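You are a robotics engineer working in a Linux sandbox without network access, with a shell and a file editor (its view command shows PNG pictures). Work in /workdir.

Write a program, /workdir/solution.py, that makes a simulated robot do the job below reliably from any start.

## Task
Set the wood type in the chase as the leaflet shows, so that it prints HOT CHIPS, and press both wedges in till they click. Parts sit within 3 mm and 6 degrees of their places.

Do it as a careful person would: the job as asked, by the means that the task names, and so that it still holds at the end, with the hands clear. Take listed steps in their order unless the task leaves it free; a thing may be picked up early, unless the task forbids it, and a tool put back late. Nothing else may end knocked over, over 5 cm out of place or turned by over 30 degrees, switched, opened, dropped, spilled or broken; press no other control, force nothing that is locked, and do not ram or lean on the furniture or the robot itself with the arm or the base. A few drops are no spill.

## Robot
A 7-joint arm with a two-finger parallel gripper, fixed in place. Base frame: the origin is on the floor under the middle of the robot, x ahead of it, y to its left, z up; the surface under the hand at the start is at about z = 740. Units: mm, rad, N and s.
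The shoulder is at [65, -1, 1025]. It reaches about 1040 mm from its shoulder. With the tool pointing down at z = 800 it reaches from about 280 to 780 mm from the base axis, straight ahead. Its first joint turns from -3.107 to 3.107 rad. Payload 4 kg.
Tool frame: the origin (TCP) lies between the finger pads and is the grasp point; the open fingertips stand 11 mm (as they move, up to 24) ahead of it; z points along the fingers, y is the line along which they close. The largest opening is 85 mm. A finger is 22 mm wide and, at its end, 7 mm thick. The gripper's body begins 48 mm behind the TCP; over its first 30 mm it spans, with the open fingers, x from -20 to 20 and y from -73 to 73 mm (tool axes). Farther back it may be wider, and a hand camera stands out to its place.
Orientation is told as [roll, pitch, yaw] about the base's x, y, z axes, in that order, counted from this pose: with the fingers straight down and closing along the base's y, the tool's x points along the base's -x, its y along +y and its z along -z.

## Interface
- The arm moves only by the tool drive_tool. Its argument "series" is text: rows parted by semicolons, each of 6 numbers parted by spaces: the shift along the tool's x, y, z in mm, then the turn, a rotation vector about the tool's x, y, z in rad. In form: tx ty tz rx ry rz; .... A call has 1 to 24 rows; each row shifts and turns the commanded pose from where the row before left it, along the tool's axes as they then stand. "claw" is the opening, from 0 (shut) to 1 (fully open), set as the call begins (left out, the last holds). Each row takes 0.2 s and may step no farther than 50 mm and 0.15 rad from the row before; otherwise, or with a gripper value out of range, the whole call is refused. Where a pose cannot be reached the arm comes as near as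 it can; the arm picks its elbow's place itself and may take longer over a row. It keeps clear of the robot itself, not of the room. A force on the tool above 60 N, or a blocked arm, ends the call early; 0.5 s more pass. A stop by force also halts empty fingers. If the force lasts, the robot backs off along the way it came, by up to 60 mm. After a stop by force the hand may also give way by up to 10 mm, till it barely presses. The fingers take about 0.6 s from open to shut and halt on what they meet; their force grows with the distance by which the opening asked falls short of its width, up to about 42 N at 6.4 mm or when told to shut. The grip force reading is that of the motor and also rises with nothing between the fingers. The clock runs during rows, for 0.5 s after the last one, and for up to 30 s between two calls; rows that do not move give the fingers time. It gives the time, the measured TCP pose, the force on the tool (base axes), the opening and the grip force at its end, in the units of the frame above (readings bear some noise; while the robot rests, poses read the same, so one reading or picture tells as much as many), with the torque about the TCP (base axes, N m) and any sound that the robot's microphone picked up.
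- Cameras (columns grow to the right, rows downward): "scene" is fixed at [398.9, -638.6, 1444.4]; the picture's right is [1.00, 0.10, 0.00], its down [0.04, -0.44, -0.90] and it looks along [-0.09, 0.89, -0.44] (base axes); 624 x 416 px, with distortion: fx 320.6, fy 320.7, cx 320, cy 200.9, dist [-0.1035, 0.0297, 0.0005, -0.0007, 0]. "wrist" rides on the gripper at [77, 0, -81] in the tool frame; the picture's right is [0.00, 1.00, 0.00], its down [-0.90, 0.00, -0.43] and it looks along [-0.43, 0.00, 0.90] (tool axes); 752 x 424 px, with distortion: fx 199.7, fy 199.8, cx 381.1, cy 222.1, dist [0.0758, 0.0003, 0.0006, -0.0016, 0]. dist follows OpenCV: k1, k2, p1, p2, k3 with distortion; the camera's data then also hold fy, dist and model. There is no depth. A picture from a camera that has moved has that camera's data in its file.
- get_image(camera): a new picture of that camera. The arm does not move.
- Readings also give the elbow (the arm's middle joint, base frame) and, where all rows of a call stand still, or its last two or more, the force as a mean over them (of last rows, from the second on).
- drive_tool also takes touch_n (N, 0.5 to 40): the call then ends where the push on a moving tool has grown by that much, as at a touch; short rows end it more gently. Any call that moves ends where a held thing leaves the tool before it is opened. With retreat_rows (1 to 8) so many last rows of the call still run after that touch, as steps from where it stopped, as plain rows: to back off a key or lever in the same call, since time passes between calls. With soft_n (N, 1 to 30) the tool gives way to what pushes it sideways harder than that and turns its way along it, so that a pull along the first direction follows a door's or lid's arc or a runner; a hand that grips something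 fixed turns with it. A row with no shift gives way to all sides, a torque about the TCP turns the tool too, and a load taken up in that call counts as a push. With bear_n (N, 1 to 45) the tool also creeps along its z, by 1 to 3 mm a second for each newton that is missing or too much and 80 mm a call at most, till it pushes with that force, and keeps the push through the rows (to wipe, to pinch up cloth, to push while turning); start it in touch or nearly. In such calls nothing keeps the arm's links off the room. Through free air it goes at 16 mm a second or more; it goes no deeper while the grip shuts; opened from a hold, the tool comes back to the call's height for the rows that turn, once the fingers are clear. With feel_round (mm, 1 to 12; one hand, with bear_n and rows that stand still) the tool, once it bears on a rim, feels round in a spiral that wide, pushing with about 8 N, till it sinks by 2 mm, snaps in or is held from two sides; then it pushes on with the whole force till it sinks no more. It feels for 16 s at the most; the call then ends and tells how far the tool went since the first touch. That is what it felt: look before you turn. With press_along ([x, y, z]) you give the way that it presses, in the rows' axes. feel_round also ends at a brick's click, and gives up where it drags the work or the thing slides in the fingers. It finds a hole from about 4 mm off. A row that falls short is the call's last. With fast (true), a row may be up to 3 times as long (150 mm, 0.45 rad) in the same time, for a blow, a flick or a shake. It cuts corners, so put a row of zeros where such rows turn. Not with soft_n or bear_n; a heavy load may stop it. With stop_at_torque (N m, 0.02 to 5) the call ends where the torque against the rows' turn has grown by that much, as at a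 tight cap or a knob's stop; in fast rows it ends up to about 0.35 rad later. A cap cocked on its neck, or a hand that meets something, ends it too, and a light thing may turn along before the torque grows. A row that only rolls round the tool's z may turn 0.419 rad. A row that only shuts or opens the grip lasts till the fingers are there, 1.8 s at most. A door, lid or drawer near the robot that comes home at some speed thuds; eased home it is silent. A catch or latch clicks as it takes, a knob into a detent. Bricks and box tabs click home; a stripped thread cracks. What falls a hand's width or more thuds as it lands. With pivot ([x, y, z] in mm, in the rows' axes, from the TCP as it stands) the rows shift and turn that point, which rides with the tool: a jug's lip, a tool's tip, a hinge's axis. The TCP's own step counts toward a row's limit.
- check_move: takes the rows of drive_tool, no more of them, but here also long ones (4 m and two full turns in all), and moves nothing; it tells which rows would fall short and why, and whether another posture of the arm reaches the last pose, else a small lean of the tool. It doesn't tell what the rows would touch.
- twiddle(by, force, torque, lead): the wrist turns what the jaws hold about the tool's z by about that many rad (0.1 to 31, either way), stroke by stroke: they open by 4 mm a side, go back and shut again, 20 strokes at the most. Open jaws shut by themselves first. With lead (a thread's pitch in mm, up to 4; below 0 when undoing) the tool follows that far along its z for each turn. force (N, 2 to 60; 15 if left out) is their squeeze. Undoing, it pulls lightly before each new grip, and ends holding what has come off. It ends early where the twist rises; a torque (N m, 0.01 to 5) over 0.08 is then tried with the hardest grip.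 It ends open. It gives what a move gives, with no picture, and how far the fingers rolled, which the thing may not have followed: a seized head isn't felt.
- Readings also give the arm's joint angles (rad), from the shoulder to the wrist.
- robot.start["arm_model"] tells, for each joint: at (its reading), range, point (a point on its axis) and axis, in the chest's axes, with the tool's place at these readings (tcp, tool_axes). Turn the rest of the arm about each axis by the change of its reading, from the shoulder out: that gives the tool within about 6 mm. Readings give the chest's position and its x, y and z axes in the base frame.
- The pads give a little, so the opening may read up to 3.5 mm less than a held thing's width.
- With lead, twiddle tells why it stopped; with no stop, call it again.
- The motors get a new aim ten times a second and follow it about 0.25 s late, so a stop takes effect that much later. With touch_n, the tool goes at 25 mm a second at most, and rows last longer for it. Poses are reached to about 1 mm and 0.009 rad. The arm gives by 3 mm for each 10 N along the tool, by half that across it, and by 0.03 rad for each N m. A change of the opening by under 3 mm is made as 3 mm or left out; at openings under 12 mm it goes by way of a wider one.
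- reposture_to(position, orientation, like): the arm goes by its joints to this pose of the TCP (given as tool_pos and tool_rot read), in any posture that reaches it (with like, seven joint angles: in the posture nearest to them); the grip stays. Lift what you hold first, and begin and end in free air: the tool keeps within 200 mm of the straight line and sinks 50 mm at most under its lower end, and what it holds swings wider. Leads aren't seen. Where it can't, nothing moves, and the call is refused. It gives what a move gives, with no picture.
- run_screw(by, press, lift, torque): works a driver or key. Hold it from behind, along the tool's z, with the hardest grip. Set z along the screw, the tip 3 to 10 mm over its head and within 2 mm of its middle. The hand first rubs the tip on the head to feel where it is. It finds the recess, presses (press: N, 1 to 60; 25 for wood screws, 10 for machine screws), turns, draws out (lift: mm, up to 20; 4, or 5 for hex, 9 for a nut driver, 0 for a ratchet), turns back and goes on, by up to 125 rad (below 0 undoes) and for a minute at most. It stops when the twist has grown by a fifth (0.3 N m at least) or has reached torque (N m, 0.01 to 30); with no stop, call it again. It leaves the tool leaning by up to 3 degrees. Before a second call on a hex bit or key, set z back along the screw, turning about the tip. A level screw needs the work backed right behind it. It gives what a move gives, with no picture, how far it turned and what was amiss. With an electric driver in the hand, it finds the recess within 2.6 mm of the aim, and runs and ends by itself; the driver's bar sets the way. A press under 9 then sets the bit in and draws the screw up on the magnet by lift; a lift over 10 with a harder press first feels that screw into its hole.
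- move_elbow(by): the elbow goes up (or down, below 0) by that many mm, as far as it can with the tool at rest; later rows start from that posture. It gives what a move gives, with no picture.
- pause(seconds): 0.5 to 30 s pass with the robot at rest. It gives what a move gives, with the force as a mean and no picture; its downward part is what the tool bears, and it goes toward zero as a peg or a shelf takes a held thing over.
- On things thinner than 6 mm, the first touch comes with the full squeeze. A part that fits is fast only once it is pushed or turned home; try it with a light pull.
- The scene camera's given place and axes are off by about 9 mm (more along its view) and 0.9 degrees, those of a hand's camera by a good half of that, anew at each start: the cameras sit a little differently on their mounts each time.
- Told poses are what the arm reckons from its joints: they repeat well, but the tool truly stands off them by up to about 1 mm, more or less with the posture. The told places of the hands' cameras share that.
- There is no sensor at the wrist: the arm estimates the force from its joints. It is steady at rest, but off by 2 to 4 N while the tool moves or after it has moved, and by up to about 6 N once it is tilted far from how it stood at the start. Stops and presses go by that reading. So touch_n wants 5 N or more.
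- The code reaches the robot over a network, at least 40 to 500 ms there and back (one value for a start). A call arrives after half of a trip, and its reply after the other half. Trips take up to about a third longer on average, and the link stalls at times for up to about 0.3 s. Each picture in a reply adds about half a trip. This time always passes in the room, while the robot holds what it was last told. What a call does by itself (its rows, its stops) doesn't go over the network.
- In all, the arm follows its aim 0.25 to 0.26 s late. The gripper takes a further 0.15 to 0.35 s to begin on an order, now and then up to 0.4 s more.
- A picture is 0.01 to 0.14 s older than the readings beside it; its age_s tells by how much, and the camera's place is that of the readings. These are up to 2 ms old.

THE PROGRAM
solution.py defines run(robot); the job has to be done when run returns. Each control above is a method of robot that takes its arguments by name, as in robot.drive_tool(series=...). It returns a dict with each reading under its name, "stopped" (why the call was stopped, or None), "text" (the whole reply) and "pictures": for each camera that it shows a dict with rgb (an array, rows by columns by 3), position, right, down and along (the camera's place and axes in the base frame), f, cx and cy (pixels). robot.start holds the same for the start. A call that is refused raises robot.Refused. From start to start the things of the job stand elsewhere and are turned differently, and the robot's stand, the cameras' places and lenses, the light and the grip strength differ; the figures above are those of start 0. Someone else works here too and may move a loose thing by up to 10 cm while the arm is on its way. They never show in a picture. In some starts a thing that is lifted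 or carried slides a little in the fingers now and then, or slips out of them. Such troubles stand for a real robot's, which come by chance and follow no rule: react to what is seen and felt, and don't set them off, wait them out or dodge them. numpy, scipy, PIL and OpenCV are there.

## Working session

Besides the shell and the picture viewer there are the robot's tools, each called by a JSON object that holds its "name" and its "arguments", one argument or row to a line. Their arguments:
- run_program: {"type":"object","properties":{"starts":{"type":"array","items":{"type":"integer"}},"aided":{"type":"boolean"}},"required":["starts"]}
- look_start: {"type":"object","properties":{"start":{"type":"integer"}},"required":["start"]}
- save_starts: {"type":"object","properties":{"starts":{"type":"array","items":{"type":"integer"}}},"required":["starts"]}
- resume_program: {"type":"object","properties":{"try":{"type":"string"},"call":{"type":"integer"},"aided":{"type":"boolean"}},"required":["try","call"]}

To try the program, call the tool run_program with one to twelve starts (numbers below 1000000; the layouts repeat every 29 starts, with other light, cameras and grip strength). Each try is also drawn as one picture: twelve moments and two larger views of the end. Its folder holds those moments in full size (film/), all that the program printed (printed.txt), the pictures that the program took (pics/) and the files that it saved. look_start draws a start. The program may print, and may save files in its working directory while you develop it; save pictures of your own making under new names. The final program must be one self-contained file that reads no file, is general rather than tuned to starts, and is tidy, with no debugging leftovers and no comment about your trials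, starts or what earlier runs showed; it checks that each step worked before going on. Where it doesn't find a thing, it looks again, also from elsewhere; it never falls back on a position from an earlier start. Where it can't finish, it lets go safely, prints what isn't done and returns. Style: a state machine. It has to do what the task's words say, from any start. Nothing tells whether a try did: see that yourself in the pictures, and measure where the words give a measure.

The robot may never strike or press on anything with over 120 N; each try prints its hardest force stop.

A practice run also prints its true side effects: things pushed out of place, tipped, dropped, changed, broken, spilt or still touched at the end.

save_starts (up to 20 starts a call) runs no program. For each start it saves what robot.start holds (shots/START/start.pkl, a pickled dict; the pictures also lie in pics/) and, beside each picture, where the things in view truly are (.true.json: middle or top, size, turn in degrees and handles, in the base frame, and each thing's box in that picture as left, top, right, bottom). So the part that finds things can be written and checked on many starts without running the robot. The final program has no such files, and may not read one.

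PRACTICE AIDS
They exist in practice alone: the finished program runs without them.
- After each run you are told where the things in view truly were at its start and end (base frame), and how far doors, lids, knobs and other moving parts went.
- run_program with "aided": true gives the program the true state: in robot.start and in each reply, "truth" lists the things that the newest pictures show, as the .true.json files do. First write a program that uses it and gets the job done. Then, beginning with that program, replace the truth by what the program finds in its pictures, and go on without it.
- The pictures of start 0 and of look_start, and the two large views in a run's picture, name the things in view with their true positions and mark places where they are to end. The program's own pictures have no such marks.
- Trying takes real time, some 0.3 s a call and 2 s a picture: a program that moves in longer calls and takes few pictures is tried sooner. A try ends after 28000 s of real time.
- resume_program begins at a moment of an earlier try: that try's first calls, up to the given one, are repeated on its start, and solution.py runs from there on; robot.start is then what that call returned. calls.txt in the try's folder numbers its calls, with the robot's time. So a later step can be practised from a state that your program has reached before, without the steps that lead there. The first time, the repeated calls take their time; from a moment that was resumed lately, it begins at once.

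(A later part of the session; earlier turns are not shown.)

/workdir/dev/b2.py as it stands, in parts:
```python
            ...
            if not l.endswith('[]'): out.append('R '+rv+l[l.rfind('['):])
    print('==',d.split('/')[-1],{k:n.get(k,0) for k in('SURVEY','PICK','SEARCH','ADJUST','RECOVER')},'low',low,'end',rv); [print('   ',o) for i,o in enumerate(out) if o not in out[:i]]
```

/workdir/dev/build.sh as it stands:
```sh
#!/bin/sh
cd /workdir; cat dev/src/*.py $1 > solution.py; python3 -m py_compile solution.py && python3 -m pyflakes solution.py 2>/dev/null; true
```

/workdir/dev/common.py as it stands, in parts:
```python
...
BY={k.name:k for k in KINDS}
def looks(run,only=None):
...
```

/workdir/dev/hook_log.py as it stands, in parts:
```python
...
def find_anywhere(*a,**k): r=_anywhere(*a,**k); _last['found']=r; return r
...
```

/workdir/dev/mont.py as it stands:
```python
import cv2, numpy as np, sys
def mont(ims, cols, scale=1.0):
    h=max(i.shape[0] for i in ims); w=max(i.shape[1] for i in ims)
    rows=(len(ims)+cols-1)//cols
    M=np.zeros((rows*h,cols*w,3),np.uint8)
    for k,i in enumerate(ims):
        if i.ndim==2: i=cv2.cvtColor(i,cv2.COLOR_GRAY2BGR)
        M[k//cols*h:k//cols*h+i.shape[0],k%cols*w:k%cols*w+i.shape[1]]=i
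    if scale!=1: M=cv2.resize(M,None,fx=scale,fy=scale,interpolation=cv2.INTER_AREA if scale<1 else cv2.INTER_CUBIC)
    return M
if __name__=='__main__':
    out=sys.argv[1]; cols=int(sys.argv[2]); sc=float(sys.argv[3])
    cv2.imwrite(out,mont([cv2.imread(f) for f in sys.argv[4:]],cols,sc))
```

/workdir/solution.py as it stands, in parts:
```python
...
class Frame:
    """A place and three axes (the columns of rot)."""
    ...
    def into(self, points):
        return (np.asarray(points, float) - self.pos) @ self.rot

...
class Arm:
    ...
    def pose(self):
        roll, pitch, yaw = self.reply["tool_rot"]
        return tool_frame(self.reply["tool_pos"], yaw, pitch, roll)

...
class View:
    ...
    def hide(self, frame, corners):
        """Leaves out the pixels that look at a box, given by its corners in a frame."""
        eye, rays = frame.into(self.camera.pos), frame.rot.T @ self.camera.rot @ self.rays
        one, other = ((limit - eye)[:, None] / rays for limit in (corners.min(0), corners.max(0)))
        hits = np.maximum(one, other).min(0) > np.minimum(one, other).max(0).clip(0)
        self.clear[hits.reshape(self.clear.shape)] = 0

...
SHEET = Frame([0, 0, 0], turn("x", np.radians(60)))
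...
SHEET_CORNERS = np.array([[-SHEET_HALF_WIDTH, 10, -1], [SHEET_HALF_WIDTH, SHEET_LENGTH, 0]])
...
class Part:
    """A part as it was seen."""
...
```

```bash
cd /workdir/dev; cat > t_f.py <<'E'
from common import *
import multiprocessing as mp
def work(a):
    run,i=a; V=looks(run,lambda s:s['state']=='search')[0][i*3:i*3+3]
    if len(V)<3 or len({str(v.s['sought']) for v in V})>1: return
    c=V[0].chase; k=BY[V[0].s['sought'][0]]; place=np.array(V[0].s['sought'][1]); known=[Part(BY[n],Frame(p,r),sc) for n,p,r,sc in V[0].s['known']]
    for v in V: v.hide(v.leaflet*SHEET,SHEET_CORNERS)
    p=find_anywhere(V,k,known,place,c.pos[2]); return f"{run[-4:]} {k.name} {p.rest} {c.into(p.middle).round().astype(int).tolist()} tilt {np.degrees(np.arccos(p.pose.rot[2,2])):.0f} sc {p.score:.2f}"
for r in mp.Pool(2).map(work,[('023_start4023',i) for i in (0,2,3,4,5,6,7,9,11)]+[('023_start4007',i) for i in (0,2,4)],1): print(r)
E
timeout 500 python3 t_f.py; grep " found" ../runs/023_start4007/log.txt | sed -n '1p;3p;5p' | cut -c1-90; cd ..; dev/build.sh; awk 'length>120{print FILENAME": "FNR}' solution.py; dev/build.sh dev/hook_log.py
```

```text
4023 short wedge other side [2, -148, 8] tilt 91 sc 0.99
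4023 short wedge other side [2, -148, 8] tilt 90 sc 0.99
4023 short wedge side [-1, -140, 8] tilt 91 sc 0.99
4023 short wedge other side [-7, -141, 8] tilt 90 sc 0.99
4023 large H upright [-275, -12, 11] tilt 1 sc 0.91
4023 large H upright [-275, -12, 11] tilt 0 sc 0.91
4023 large H upright [-232, -44, 11] tilt 1 sc 0.93
4023 long wedge other side [0, -139, 8] tilt 90 sc 1.00
4023 long wedge other side [0, -139, 8] tilt 90 sc 1.00
4007 small T upright [-182, 104, 12] tilt 1 sc 0.89
4007 large C head [166, -20, 10] tilt 179 sc 0.99
4007 large C other side [-1, -139, 15] tilt 89 sc 0.99
 found small T upright [-182,104,12] tilt 1 yaw 15 sc 0.89  ->CHOOSE
 found large C head [166,-20,10] tilt 179 yaw -177 sc 0.99  ->SEARCH
 found large C other side [-1,-139,15] tilt 89 yaw 34 sc 0.99  ->CHOOSE
```

{"name": "run_program", "arguments": {
  "starts": [5018,5024,5028,5032,5042,5043,5029,5034,5038,5019,5023,5044]
}}

```text
start 5018: the program ran to its end; ended at 764 s after 429 calls; force stops 0; side effects: none; picture: runs/024_start5018/film.png
truly, at the start (base frame, mm): chip picture block middle [232.0, 501.0, 752.0], turned 77.0 degrees; small letter t block middle [636.0, 392.0, 752.0], turned 95.0 degrees; small letter o block middle [388.0, 605.0, 752.0], turned -99.0 degrees; small letter h block middle [283.0, 772.0, 752.0], turned -53.0 degrees; large letter s block middle [515.0, 245.0, 752.0], turned 95.0 degrees; large letter p block middle [462.0, 531.0, 752.0], turned -132.0 degrees; large letter i block middle [628.0, 287.0, 752.0], turned 143.0 degrees; large letter h block middle [219.0, 600.0, 752.0], turned 131.0 degrees; large letter c block middle [427.0, 123.0, 752.0], turned -68.0 degrees; short wedge middle [109.0, 541.0,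 748.0], turned -142.0 degrees; long wedge middle [548.0, 351.0, 748.0], turned 52.0 degrees
truly, at the end (base frame, mm): chip picture block middle [384.0, 509.0, 760.0], turned -45.0 degrees; small letter t block middle [417.0, 475.0, 760.0], turned -45.0 degrees; small letter o block middle [435.0, 457.0, 760.0], turned -45.0 degrees; small letter h block middle [455.0, 438.0, 760.0], turned -45.0 degrees; large letter s block middle [333.0, 486.0, 760.0], turned 135.0 degrees; large letter p block middle [354.0, 465.0, 760.0], turned -46.0 degrees; large letter i block middle [372.0, 447.0, 760.0], turned 135.0 degrees; large letter h block middle [391.0, 428.0, 760.0], turned 135.0 degrees; large letter c block middle [417.0, 403.0, 760.0], turned -45.0 degrees; short wedge middle [470.0, 422.0, 765.0], turned -45.0 degrees; long wedge middle [434.0, 385.0, 765.0], turned -45.0 degrees; title type leaflet middle [547.0, 665.0, 873.0], turned -48.0 degrees; proof card middle [744.0, 398.0, 741.0], turned -52.0 degrees; tube lid middle [46.0, 668.0, 748.0], turned -45.0 degrees; tube lid middle [108.0, 730.0, 748.0], turned -45.0 degrees
INSERT: the picture block does not go down into the channel
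The type is set and both wedges have clicked.

start 5024: the program ran to its end; ended at 621 s after 359 calls; force stops 0; side effects: none; picture: runs/024_start5024/film.png
truly, at the start (base frame, mm): chip picture block middle [232.0, 470.0, 752.0], turned -82.0 degrees; small letter t block middle [520.0, 212.0, 752.0], turned 25.0 degrees; small letter o block middle [380.0, 611.0, 752.0], turned -17.0 degrees; small letter h block middle [144.0, 561.0, 752.0], turned 180.0 degrees; large letter s block middle [335.0, 329.0, 752.0], turned -109.0 degrees; large letter p block middle [120.0, 447.0, 752.0], turned 78.0 degrees; large letter i block middle [569.0, 447.0, 752.0], turned -122.0 degrees; large letter h block middle [615.0, 368.0, 752.0], turned -116.0 degrees; large letter c block middle [495.0, 54.0, 752.0], turned -79.0 degrees; short wedge middle [255.0, 584.0, 748.0], turned 11.0 degrees; long wedge middle [288.0, 398.0, 748.0], turned 104.0 degrees; title type leaflet middle [571.0, 662.0, 873.0], turned -47.0 degrees
truly, at the end (base frame, mm): chip picture block middle [420.0, 473.0, 760.0], turned -45.0 degrees; small letter t block middle [453.0, 440.0, 760.0], turned -45.0 degrees; small letter o block middle [471.0, 422.0, 760.0], turned -45.0 degrees; small letter h block middle [490.0, 403.0, 760.0], turned 135.0 degrees; large letter s block middle [368.0, 451.0, 760.0], turned -45.0 degrees; large letter p block middle [390.0, 429.0, 760.0], turned -45.0 degrees; large letter i block middle [407.0, 412.0, 760.0], turned -45.0 degrees; large letter h block middle [426.0, 393.0, 760.0], turned -45.0 degrees; large letter c block middle [452.0, 367.0, 760.0], turned -45.0 degrees; short wedge middle [506.0, 387.0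, 765.0], turned -45.0 degrees; long wedge middle [469.0, 350.0, 765.0], turned -45.0 degrees; title type leaflet middle [571.0, 662.0, 873.0], turned -47.0 degrees; proof card middle [779.0, 362.0, 741.0], turned -52.0 degrees; tube lid middle [81.0, 633.0, 748.0], turned -45.0 degrees; tube lid middle [143.0, 695.0, 748.0], turned -45.0 degrees
The type is set and both wedges have clicked.

start 5028: the program ran to its end; ended at 749 s after 357 calls; force stops 0; side effects: none; picture: runs/024_start5028/film.png
truly, at the start (base frame, mm): chip picture block middle [447.0, 264.0, 752.0], turned -137.0 degrees; small letter t block middle [350.0, 283.0, 752.0], turned -124.0 degrees; small letter o block middle [297.0, 411.0, 752.0], turned 61.0 degrees; small letter h block middle [279.0, 636.0, 752.0], turned -163.0 degrees; large letter s block middle [552.0, 324.0, 752.0], turned 63.0 degrees; large letter p block middle [198.0, 382.0, 752.0], turned -33.0 degrees; large letter i block middle [285.0, 333.0, 752.0], turned 75.0 degrees; large letter h block middle [179.0, 499.0, 752.0], turned 56.0 degrees; large letter c block middle [609.0, 357.0, 752.0], turned -53.0 degrees; short wedge middle [161.0, 749.0, 748.0], turned -91.0 degrees; long wedge middle [560.0, 427.0, 748.0], turned -147.0 degrees
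truly, at the end (base frame, mm): chip picture block middle [349.0, 544.0, 760.0], turned -45.0 degrees; small letter t block middle [382.0, 511.0, 760.0], turned -45.0 degrees; small letter o block middle [400.0, 493.0, 760.0], turned 135.0 degrees; small letter h block middle [419.0, 474.0, 760.0], turned 135.0 degrees; large letter s block middle [298.0, 521.0, 760.0], turned 135.0 degrees; large letter p block middle [320.0, 500.0, 760.0], turned -45.0 degrees; large letter i block middle [337.0, 482.0, 760.0], turned 135.0 degrees; large letter h block middle [357.0, 463.0, 760.0], turned 135.0 degrees; large letter c block middle [381.0, 438.0, 760.0], turned -45.0 degrees; short wedge middle [435.0, 457.0, 765.0], turned -45.0 degrees; long wedge middle [398.0, 420.0, 765.0], turned -45.0 degrees; title type leaflet middle [477.0, 725.0, 873.0], turned -48.0 degrees; tube lid middle [11.0, 704.0, 748.0], turned -45.0 degrees; tube lid middle [73.0, 766.0, 748.0], turned -45.0 degrees
The type is set and both wedges have clicked.

start 5032: the program ran to its end; ended at 681 s after 392 calls; force stops 0; side effects: none; picture: runs/024_start5032/film.png
truly, at the start (base frame, mm): chip picture block middle [165.0, 419.0, 752.0], turned -132.0 degrees; small letter t block middle [602.0, 342.0, 752.0], turned -141.0 degrees; small letter o block middle [300.0, 706.0, 752.0], turned -46.0 degrees; small letter h block middle [245.0, 436.0, 752.0], turned 144.0 degrees; large letter s block middle [682.0, 300.0, 752.0], turned -167.0 degrees; large letter p block middle [302.0, 324.0, 752.0], turned 33.0 degrees; large letter i block middle [480.0, 236.0, 752.0], turned 51.0 degrees; large letter h block middle [351.0, 658.0, 752.0], turned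 25.0 degrees; large letter c block middle [506.0, 326.0, 752.0], turned -58.0 degrees; short wedge middle [392.0, 318.0, 748.0], turned 44.0 degrees; long wedge middle [394.0, 220.0, 748.0], turned 31.0 degrees
truly, at the end (base frame, mm): chip picture block middle [384.0, 508.0, 760.0], turned -45.0 degrees; small letter t block middle [417.0, 475.0, 760.0], turned -45.0 degrees; small letter o block middle [435.0, 456.0, 760.0], turned 135.0 degrees; small letter h block middle [455.0, 437.0, 760.0], turned 135.0 degrees; large letter s block middle [333.0, 486.0, 760.0], turned 135.0 degrees; large letter p block middle [354.0, 465.0, 760.0], turned -45.0 degrees; large letter i block middle [372.0, 448.0, 760.0], turned 135.0 degrees; large letter h block middle [391.0, 427.0, 760.0], turned 135.0 degrees; large letter c block middle [416.0, 403.0, 760.0], turned -45.0 degrees; short wedge middle [470.0, 422.0, 765.0], turned -45.0 degrees; long wedge middle [434.0, 385.0, 765.0], turned -45.0 degrees; title type leaflet middle [558.0, 682.0, 873.0], turned -43.0 degrees; proof card middle [744.0, 398.0, 741.0], turned -52.0 degrees; tube lid middle [46.0, 668.0, 748.0], turned -45.0 degrees; tube lid middle [108.0, 730.0, 748.0], turned -45.0 degrees
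The type is set and both wedges have clicked.

start 5042: the program ran to its end; ended at 700 s after 424 calls; force stops 0; side effects: none; picture: runs/024_start5042/film.png
truly, at the start (base frame, mm): chip picture block middle [338.0, 481.0, 752.0], turned -123.0 degrees; small letter t block middle [621.0, 464.0, 752.0], turned -59.0 degrees; small letter o block middle [571.0, 517.0, 752.0], turned -1.0 degrees; small letter h block middle [220.0, 461.0, 752.0], turned 36.0 degrees; large letter s block middle [633.0, 273.0, 752.0], turned 91.0 degrees; large letter p block middle [395.0, 384.0, 752.0], turned -147.0 degrees; large letter i block middle [735.0, 339.0, 752.0], turned 128.0 degrees; large letter h block middle [442.0, 613.0, 752.0], turned -12.0 degrees; large letter c block middle [481.0, 168.0, 752.0], turned -151.0 degrees; short wedge middle [349.0, 353.0, 748.0], turned 45.0 degrees; long wedge middle [401.0, 283.0, 748.0], turned -93.0 degrees; tube lid middle [90.0, 571.0, 748.0], turned -45.0 degrees; tube lid middle [152.0, 633.0, 748.0], turned -45.0 degrees
truly, at the end (base frame, mm): chip picture block middle [490.0, 473.0, 760.0], turned -45.0 degrees; small letter t block middle [523.0, 440.0, 760.0], turned -45.0 degrees; small letter o block middle [541.0, 421.0, 760.0], turned 135.0 degrees; small letter h block middle [560.0, 402.0, 760.0], turned -45.0 degrees; large letter s block middle [439.0, 451.0, 760.0], turned 135.0 degrees; large letter p block middle [460.0, 429.0, 760.0], turned -45.0 degrees; large letter i block middle [478.0, 411.0, 760.0], turned 135.0 degrees; large letter h block middle [497.0, 392.0, 760.0], turned -45.0 degrees; large letter c block middle [522.0, 367.0, 760.0], turned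 -45.0 degrees; short wedge middle [577.0, 387.0, 765.0], turned -45.0 degrees; long wedge middle [540.0, 350.0, 765.0], turned -45.0 degrees; title type leaflet middle [617.0, 677.0, 873.0], turned -41.0 degrees; proof card middle [850.0, 362.0, 741.0], turned -52.0 degrees; tube lid middle [152.0, 633.0, 748.0], turned -45.0 degrees; tube lid middle [214.0, 695.0, 748.0], turned -45.0 degrees
The type is set and both wedges have clicked.

start 5043: the program ran to its end; ended at 614 s after 360 calls; force stops 0; side effects: none; picture: runs/024_start5043/film.png
truly, at the start (base frame, mm): chip picture block middle [256.0, 326.0, 752.0], turned 136.0 degrees; small letter t block middle [311.0, 357.0, 752.0], turned -84.0 degrees; small letter o block middle [113.0, 511.0, 752.0], turned 1.0 degrees; small letter h block middle [331.0, 629.0, 752.0], turned -69.0 degrees; large letter s block middle [407.0, 213.0, 752.0], turned 34.0 degrees; large letter p block middle [112.0, 627.0, 752.0], turned -166.0 degrees; large letter i block middle [488.0, 201.0, 752.0], turned -70.0 degrees; large letter h block middle [447.0, 542.0, 752.0], turned 76.0 degrees; large letter c block middle [574.0, 384.0, 752.0], turned 139.0 degrees; short wedge middle [346.0, 314.0, 748.0], turned 27.0 degrees; long wedge middle [478.0, 298.0, 748.0], turned 110.0 degrees; tube lid middle [-16.0, 606.0, 748.0], turned -45.0 degrees; tube lid middle [46.0, 668.0, 748.0], turned -45.0 degrees; fake chip stack middle [-73.0, 663.0, 758.0], turned -45.0 degrees; fake chip stack middle [-11.0, 725.0, 758.0], turned -45.0 degrees; tube lid middle [108.0, 730.0, 748.0], turned -45.0 degrees
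truly, at the end (base frame, mm): chip picture block middle [384.0, 508.0, 760.0], turned -45.0 degrees; small letter t block middle [417.0, 475.0, 760.0], turned -45.0 degrees; small letter o block middle [435.0, 457.0, 760.0], turned -45.0 degrees; small letter h block middle [455.0, 438.0, 760.0], turned -45.0 degrees; large letter s block middle [333.0, 486.0, 760.0], turned -45.0 degrees; large letter p block middle [354.0, 465.0, 760.0], turned -45.0 degrees; large letter i block middle [372.0, 447.0, 760.0], turned -45.0 degrees; large letter h block middle [392.0, 428.0, 760.0], turned 135.0 degrees; large letter c block middle [417.0, 403.0, 760.0], turned -45.0 degrees; short wedge middle [470.0, 422.0, 765.0], turned -45.0 degrees; long wedge middle [434.0, 385.0, 765.0], turned -45.0 degrees; proof card middle [744.0, 398.0, 741.0], turned -52.0 degrees; tube lid middle [46.0, 668.0, 748.0], turned -45.0 degrees; tube lid middle [108.0, 730.0, 748.0], turned -45.0 degrees
The type is set and both wedges have clicked.

start 5029: the program ran to its end; ended at 651 s after 394 calls; force stops 0; side effects: none; picture: runs/024_start5029/film.png
truly, at the start (base frame, mm): chip picture block middle [271.0, 413.0, 752.0], turned 79.0 degrees; small letter t block middle [422.0, 379.0, 752.0], turned 21.0 degrees; small letter o block middle [245.0, 613.0, 752.0], turned -176.0 degrees; small letter h block middle [461.0, 284.0, 752.0], turned -174.0 degrees; large letter s block middle [345.0, 344.0, 752.0], turned -141.0 degrees; large letter p block middle [372.0, 631.0, 752.0], turned 129.0 degrees; large letter i block middle [709.0, 362.0, 752.0], turned 154.0 degrees; large letter h block middle [383.0, 807.0, 752.0], turned 116.0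 degrees; large letter c block middle [622.0, 344.0, 752.0], turned -121.0 degrees; short wedge middle [510.0, 538.0, 748.0], turned 105.0 degrees; long wedge middle [140.0, 536.0, 748.0], turned -84.0 degrees; tube lid middle [19.0, 641.0, 748.0], turned -45.0 degrees; tube lid middle [81.0, 704.0, 748.0], turned -45.0 degrees
truly, at the end (base frame, mm): chip picture block middle [419.0, 544.0, 760.0], turned -45.0 degrees; small letter t block middle [453.0, 511.0, 760.0], turned -45.0 degrees; small letter o block middle [471.0, 493.0, 760.0], turned 135.0 degrees; small letter h block middle [490.0, 473.0, 760.0], turned 135.0 degrees; large letter s block middle [368.0, 522.0, 760.0], turned 135.0 degrees; large letter p block middle [390.0, 499.0, 760.0], turned -45.0 degrees; large letter i block middle [408.0, 482.0, 760.0], turned 135.0 degrees; large letter h block middle [427.0, 462.0, 760.0], turned 135.0 degrees; large letter c block middle [452.0, 438.0, 760.0], turned -45.0 degrees; short wedge middle [506.0, 457.0, 765.0], turned -45.0 degrees; long wedge middle [469.0, 421.0, 765.0], turned -45.0 degrees; title type leaflet middle [606.0, 655.0, 873.0], turned -47.0 degrees; proof card middle [779.0, 433.0, 741.0], turned -52.0 degrees; tube lid middle [81.0, 704.0, 748.0], turned -45.0 degrees; tube lid middle [143.0, 766.0, 748.0], turned -45.0 degrees
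The type is set and both wedges have clicked.

start 5034: the program ran to its end; ended at 624 s after 361 calls; force stops 0; side effects: none; picture: runs/024_start5034/film.png
truly, at the start (base frame, mm): chip picture block middle [299.0, 353.0, 752.0], turned -50.0 degrees; small letter t block middle [300.0, 426.0, 752.0], turned 3.0 degrees; small letter o block middle [338.0, 633.0, 752.0], turned 54.0 degrees; small letter h block middle [256.0, 459.0, 752.0], turned -90.0 degrees; large letter s block middle [403.0, 268.0, 752.0], turned -50.0 degrees; large letter p block middle [251.0, 560.0, 752.0], turned -24.0 degrees; large letter i block middle [507.0, 212.0, 752.0], turned 165.0 degrees; large letter h block middle [116.0, 528.0, 752.0], turned 9.0 degrees; large letter c block middle [646.0, 260.0, 752.0], turned -128.0 degrees; short wedge middle [366.0, 767.0, 748.0], turned 176.0 degrees; long wedge middle [163.0, 405.0, 748.0], turned 142.0 degrees; tube lid middle [19.0, 571.0, 748.0], turned -45.0 degrees; tube lid middle [81.0, 633.0, 748.0], turned -45.0 degrees; fake chip stack middle [-38.0, 627.0, 758.0], turned -45.0 degrees; fake chip stack middle [25.0, 689.0, 758.0], turned -45.0 degrees; ballast weight middle [-91.0, 680.0, 765.0], turned -45.0 degrees
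truly, at the end (base frame, mm): chip picture block middle [419.0, 473.0, 760.0], turned -45.0 degrees; small letter t block middle [453.0, 440.0, 760.0], turned -45.0 degrees; small letter o block middle [470.0, 422.0, 760.0], turned 135.0 degrees; small letter h block middle [490.0, 402.0, 760.0], turned -45.0 degrees; large letter s block middle [369.0, 451.0, 760.0], turned -46.0 degrees; large letter p block middle [390.0, 429.0, 760.0], turned -46.0 degrees; large letter i block middle [407.0, 412.0, 760.0], turned 135.0 degrees; large letter h block middle [427.0, 392.0, 760.0], turned -45.0 degrees; large letter c block middle [452.0, 367.0, 760.0], turned -45.0 degrees; short wedge middle [506.0, 387.0, 765.0], turned -45.0 degrees; long wedge middle [469.0, 350.0, 765.0], turned -45.0 degrees; title type leaflet middle [599.0, 621.0, 873.0], turned -41.0 degrees; proof card middle [779.0, 362.0, 741.0], turned -52.0 degrees; tube lid middle [81.0, 633.0, 748.0], turned -45.0 degrees; tube lid middle [143.0, 695.0, 748.0], turned -45.0 degrees
The type is set and both wedges have clicked.

start 5038: the program ran to its end; ended at 735 s after 400 calls; force stops 0; side effects: none; picture: runs/024_start5038/film.png
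truly, at the start (base frame, mm): chip picture block middle [436.0, 618.0, 752.0], turned -12.0 degrees; small letter t block middle [337.0, 422.0, 752.0], turned -108.0 degrees; small letter o block middle [155.0, 551.0, 752.0], turned -32.0 degrees; small letter h block middle [345.0, 645.0, 752.0], turned -63.0 degrees; large letter s block middle [452.0, 288.0, 752.0], turned 151.0 degrees; large letter p block middle [281.0, 713.0, 752.0], turned -155.0 degrees; large letter i block middle [609.0, 380.0, 752.0], turned 154.0 degrees; large letter h block middle [264.0, 640.0, 752.0], turned -150.0 degrees; large letter c block middle [550.0, 229.0, 752.0], turned 79.0 degrees; short wedge middle [365.0, 347.0, 748.0], turned 134.0 degrees; long wedge middle [234.0, 552.0, 748.0], turned 44.0 degrees
truly, at the end (base frame, mm): chip picture block middle [455.0, 508.0, 760.0], turned -45.0 degrees; small letter t block middle [488.0, 475.0, 760.0], turned -45.0 degrees; small letter o block middle [505.0, 457.0, 760.0], turned -45.0 degrees; small letter h block middle [526.0, 438.0, 760.0], turned 136.0 degrees; large letter s block middle [403.0, 486.0, 760.0], turned 135.0 degrees; large letter p block middle [425.0, 465.0, 760.0], turned -45.0 degrees; large letter i block middle [442.0, 447.0, 760.0], turned 135.0 degrees; large letter h block middle [462.0, 428.0, 760.0], turned 135.0 degrees; large letter c block middle [487.0, 403.0, 760.0], turned -45.0 degrees; short wedge middle [541.0, 422.0, 765.0], turned -45.0 degrees; long wedge middle [504.0, 385.0, 765.0], turned -45.0 degrees; title type leaflet middle [648.0, 629.0, 873.0], turned -46.0 degrees; proof card middle [815.0, 398.0, 741.0], turned -52.0 degrees; tube lid middle [117.0, 668.0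, 748.0], turned -45.0 degrees; tube lid middle [179.0, 730.0, 748.0], turned -45.0 degrees
The type is set and both wedges have clicked.

start 5019: the program ran to its end; ended at 532 s after 337 calls; force stops 0; side effects: none; picture: runs/024_start5019/film.png
truly, at the start (base frame, mm): chip picture block middle [402.0, 252.0, 752.0], turned -16.0 degrees; small letter t block middle [578.0, 111.0, 752.0], turned -29.0 degrees; small letter o block middle [427.0, 537.0, 752.0], turned 45.0 degrees; small letter h block middle [347.0, 560.0, 752.0], turned -39.0 degrees; large letter s block middle [621.0, 192.0, 752.0], turned -4.0 degrees; large letter p block middle [122.0, 446.0, 752.0], turned -144.0 degrees; large letter i block middle [593.0, 373.0, 752.0], turned -45.0 degrees; large letter h block middle [133.0, 553.0, 752.0], turned 75.0 degrees; large letter c block middle [516.0, 205.0, 752.0], turned 109.0 degrees; short wedge middle [361.0, 329.0, 748.0], turned 53.0 degrees; long wedge middle [286.0, 309.0, 748.0], turned 163.0 degrees; title type leaflet middle [581.0, 647.0, 873.0], turned -55.0 degrees
truly, at the end (base frame, mm): chip picture block middle [419.0, 473.0, 760.0], turned -45.0 degrees; small letter t block middle [453.0, 439.0, 760.0], turned -45.0 degrees; small letter o block middle [471.0, 421.0, 760.0], turned -45.0 degrees; small letter h block middle [490.0, 402.0, 760.0], turned -45.0 degrees; large letter s block middle [368.0, 450.0, 760.0], turned -45.0 degrees; large letter p block middle [389.0, 429.0, 760.0], turned -45.0 degrees; large letter i block middle [407.0, 412.0, 760.0], turned -45.0 degrees; large letter h block middle [426.0, 392.0, 760.0], turned 135.0 degrees; large letter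 c block middle [452.0, 367.0, 760.0], turned -45.0 degrees; short wedge middle [506.0, 386.0, 765.0], turned -45.0 degrees; long wedge middle [469.0, 350.0, 765.0], turned -45.0 degrees; title type leaflet middle [581.0, 647.0, 873.0], turned -55.0 degrees; proof card middle [779.0, 362.0, 741.0], turned -52.0 degrees; tube lid middle [81.0, 633.0, 748.0], turned -45.0 degrees; tube lid middle [144.0, 695.0, 748.0], turned -45.0 degrees
The type is set and both wedges have clicked.

start 5023: the program ran to its end; ended at 658 s after 366 calls; force stops 0; side effects: none; picture: runs/024_start5023/film.png
truly, at the start (base frame, mm): chip picture block middle [249.0, 327.0, 752.0], turned 168.0 degrees; small letter t block middle [368.0, 241.0, 752.0], turned 86.0 degrees; small letter o block middle [127.0, 613.0, 752.0], turned -120.0 degrees; small letter h block middle [209.0, 414.0, 752.0], turned 173.0 degrees; large letter s block middle [398.0, 170.0, 752.0], turned 82.0 degrees; large letter p block middle [149.0, 376.0, 752.0], turned -26.0 degrees; large letter i block middle [292.0, 266.0, 752.0], turned -19.0 degrees; large letter h block middle [185.0, 527.0, 752.0], turned -113.0 degrees; large letter c block middle [317.0, 157.0, 752.0], turned -38.0 degrees; short wedge middle [94.0, 555.0, 748.0], turned -148.0 degrees; long wedge middle [419.0, 520.0, 748.0], turned -166.0 degrees; tube lid middle [-52.0, 571.0, 748.0], turned -45.0 degrees; tube lid middle [10.0, 633.0, 748.0], turned -45.0 degrees; fake chip stack middle [-108.0, 627.0, 758.0], turned -45.0 degrees; tube lid middle [73.0, 695.0, 748.0], turned -45.0 degrees; fake chip stack middle [-46.0, 689.0, 758.0], turned -45.0 degrees
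truly, at the end (base frame, mm): chip picture block middle [349.0, 472.0, 760.0], turned -45.0 degrees; small letter t block middle [382.0, 439.0, 760.0], turned -45.0 degrees; small letter o block middle [400.0, 421.0, 760.0], turned -45.0 degrees; small letter h block middle [420.0, 402.0, 760.0], turned 135.0 degrees; large letter s block middle [298.0, 451.0, 760.0], turned 135.0 degrees; large letter p block middle [319.0, 430.0, 760.0], turned -45.0 degrees; large letter i block middle [336.0, 412.0, 760.0], turned -45.0 degrees; large letter h block middle [356.0, 393.0, 760.0], turned -45.0 degrees; large letter c block middle [381.0, 367.0, 760.0], turned -45.0 degrees; short wedge middle [435.0, 387.0, 765.0], turned -45.0 degrees; long wedge middle [398.0, 350.0, 765.0], turned -45.0 degrees; title type leaflet middle [503.0, 645.0, 873.0], turned -47.0 degrees; proof card middle [708.0, 362.0, 741.0], turned -52.0 degrees; tube lid middle [10.0, 633.0, 748.0], turned -45.0 degrees; tube lid middle [73.0, 695.0, 748.0], turned -45.0 degrees
The type is set and both wedges have clicked.

start 5044: the program ran to its end; ended at 648 s after 355 calls; force stops 0; side effects: none; picture: runs/024_start5044/film.png
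truly, at the start (base frame, mm): chip picture block middle [441.0, 199.0, 752.0], turned -66.0 degrees; small letter t block middle [550.0, 100.0, 752.0], turned 14.0 degrees; small letter o block middle [319.0, 676.0, 752.0], turned -2.0 degrees; small letter h block middle [420.0, 313.0, 752.0], turned -51.0 degrees; large letter s block middle [559.0, 258.0, 752.0], turned -33.0 degrees; large letter p block middle [390.0, 639.0, 752.0], turned 84.0 degrees; large letter i block middle [574.0, 199.0, 752.0], turned 139.0 degrees; large letter h block middle [301.0, 532.0, 752.0], turned 71.0 degrees; large letter c block middle [607.0, 330.0, 752.0], turned 157.0 degrees; short wedge middle [457.0, 614.0, 748.0], turned 39.0 degrees; long wedge middle [239.0, 454.0, 748.0], turned -50.0 degrees; tube lid middle [54.0, 606.0, 748.0], turned -45.0 degrees; tube lid middle [117.0, 668.0, 748.0], turned -45.0 degrees; fake chip stack middle [-2.0, 663.0, 758.0], turned -45.0 degrees; fake chip stack middle [60.0, 725.0, 758.0], turned -45.0 degrees; tube lid middle [179.0, 730.0, 748.0], turned -45.0 degrees
truly, at the end (base frame, mm): chip picture block middle [455.0, 509.0, 760.0], turned -45.0 degrees; small letter t block middle [488.0, 475.0, 760.0], turned -45.0 degrees; small letter o block middle [506.0, 458.0, 760.0], turned 135.0 degrees; small letter h block middle [525.0, 439.0, 760.0], turned -45.0 degrees; large letter s block middle [404.0, 486.0, 760.0], turned -45.0 degrees; large letter p block middle [425.0, 465.0, 760.0], turned -45.0 degrees; large letter i block middle [443.0, 447.0, 760.0], turned 135.0 degrees; large letter h block middle [462.0, 428.0, 760.0], turned 135.0 degrees; large letter c block middle [487.0, 403.0, 760.0], turned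 -45.0 degrees; short wedge middle [541.0, 422.0, 765.0], turned -45.0 degrees; long wedge middle [504.0, 385.0, 765.0], turned -45.0 degrees; title type leaflet middle [598.0, 696.0, 873.0], turned -52.0 degrees; proof card middle [815.0, 398.0, 741.0], turned -52.0 degrees; tube lid middle [117.0, 668.0, 748.0], turned -45.0 degrees; tube lid middle [179.0, 730.0, 748.0], turned -45.0 degrees
The type is set and both wedges have clicked.
```

```bash
cd /workdir; rm -rf dev/src_v5; cp -r dev/src dev/src_v5; python3 dev/b2.py 024 | cut -c1-150 | sed "s/'SURVEY'/SV/;s/'PICK'/P/;s/'SEARCH'/S/;s/'ADJUST'/A/;s/'RECOVER'/R/" | grep -v "held thing left"
```

```text
== 024_start5018 {SV: 1, P: 19, S: 2, A: 2, R: 1} low 0.79 end -0.3 -0.4 -0.7 -0.4 -0.6 -0.4 -0.6 -0.9 -0.8 0.6 -0.6
    the picture block does not go down into the channel
== 024_start5019 {SV: 1, P: 14, S: 0, A: 0, R: 0} low 0.83 end -0.6 -0.1 0.0 -0.1 -1.0 -0.5 -1.1 -0.7 -1.0 -0.1 -0.9
== 024_start5023 {SV: 1, P: 16, S: 0, A: 1, R: 0} low 0.86 end 0.1 0.3 0.4 0.1 -0.6 -0.0 -0.7 -1.1 -1.2 0.5 -0.4
== 024_start5024 {SV: 1, P: 16, S: 0, A: 1, R: 0} low 0.85 end -0.5 -0.0 0.0 -0.3 -0.6 -0.2 -0.7 -0.7 -1.0 0.4 -0.6
== 024_start5028 {SV: 1, P: 15, S: 0, A: 0, R: 0} low 0.88 end -0.5 -1.0 -1.1 -0.9 -0.9 0.2 0.0 0.4 -0.1 -0.3 -0.8
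== 024_start5029 {SV: 1, P: 18, S: 0, A: 1, R: 0} low 0.86 end -0.5 -0.8 -0.3 -0.0 -0.7 -0.6 0.5 -0.0 -0.1 0.1 -0.7
== 024_start5032 {SV: 1, P: 18, S: 0, A: 1, R: 0} low 0.82 end -0.7 -1.2 0.0 -0.2 -0.7 -0.5 -1.2 -2.0 -0.5 -0.1 -0.8
== 024_start5034 {SV: 1, P: 16, S: 0, A: 1, R: 0} low 0.83 end -0.5 -0.7 -1.0 0.3 -0.5 -0.2 -0.6 -1.2 0.1 0.5 -0.5
== 024_start5038 {SV: 1, P: 19, S: 0, A: 2, R: 0} low 0.87 end -0.2 -0.5 -0.6 0.1 -0.2 -0.1 -0.6 -0.8 -0.5 0.6 -0.2
== 024_start5042 {SV: 1, P: 21, S: 0, A: 3, R: 0} low 0.85 end -0.3 -0.5 0.2 -0.1 -0.5 -0.3 0.0 -0.4 -0.5 -0.1 -0.5
== 024_start5043 {SV: 1, P: 16, S: 0, A: 2, R: 0} low 0.87 end -0.4 -0.5 -0.4 0.1 -0.7 -0.4 -1.2 0.1 -0.3 0.1 -0.6
== 024_start5044 {SV: 1, P: 15, S: 0, A: 0, R: 0} low 0.85 end -0.0 -0.4 -0.6 -0.7 -0.4 0.2 -0.5 -0.4 -0.4 0.5 -0.4
```

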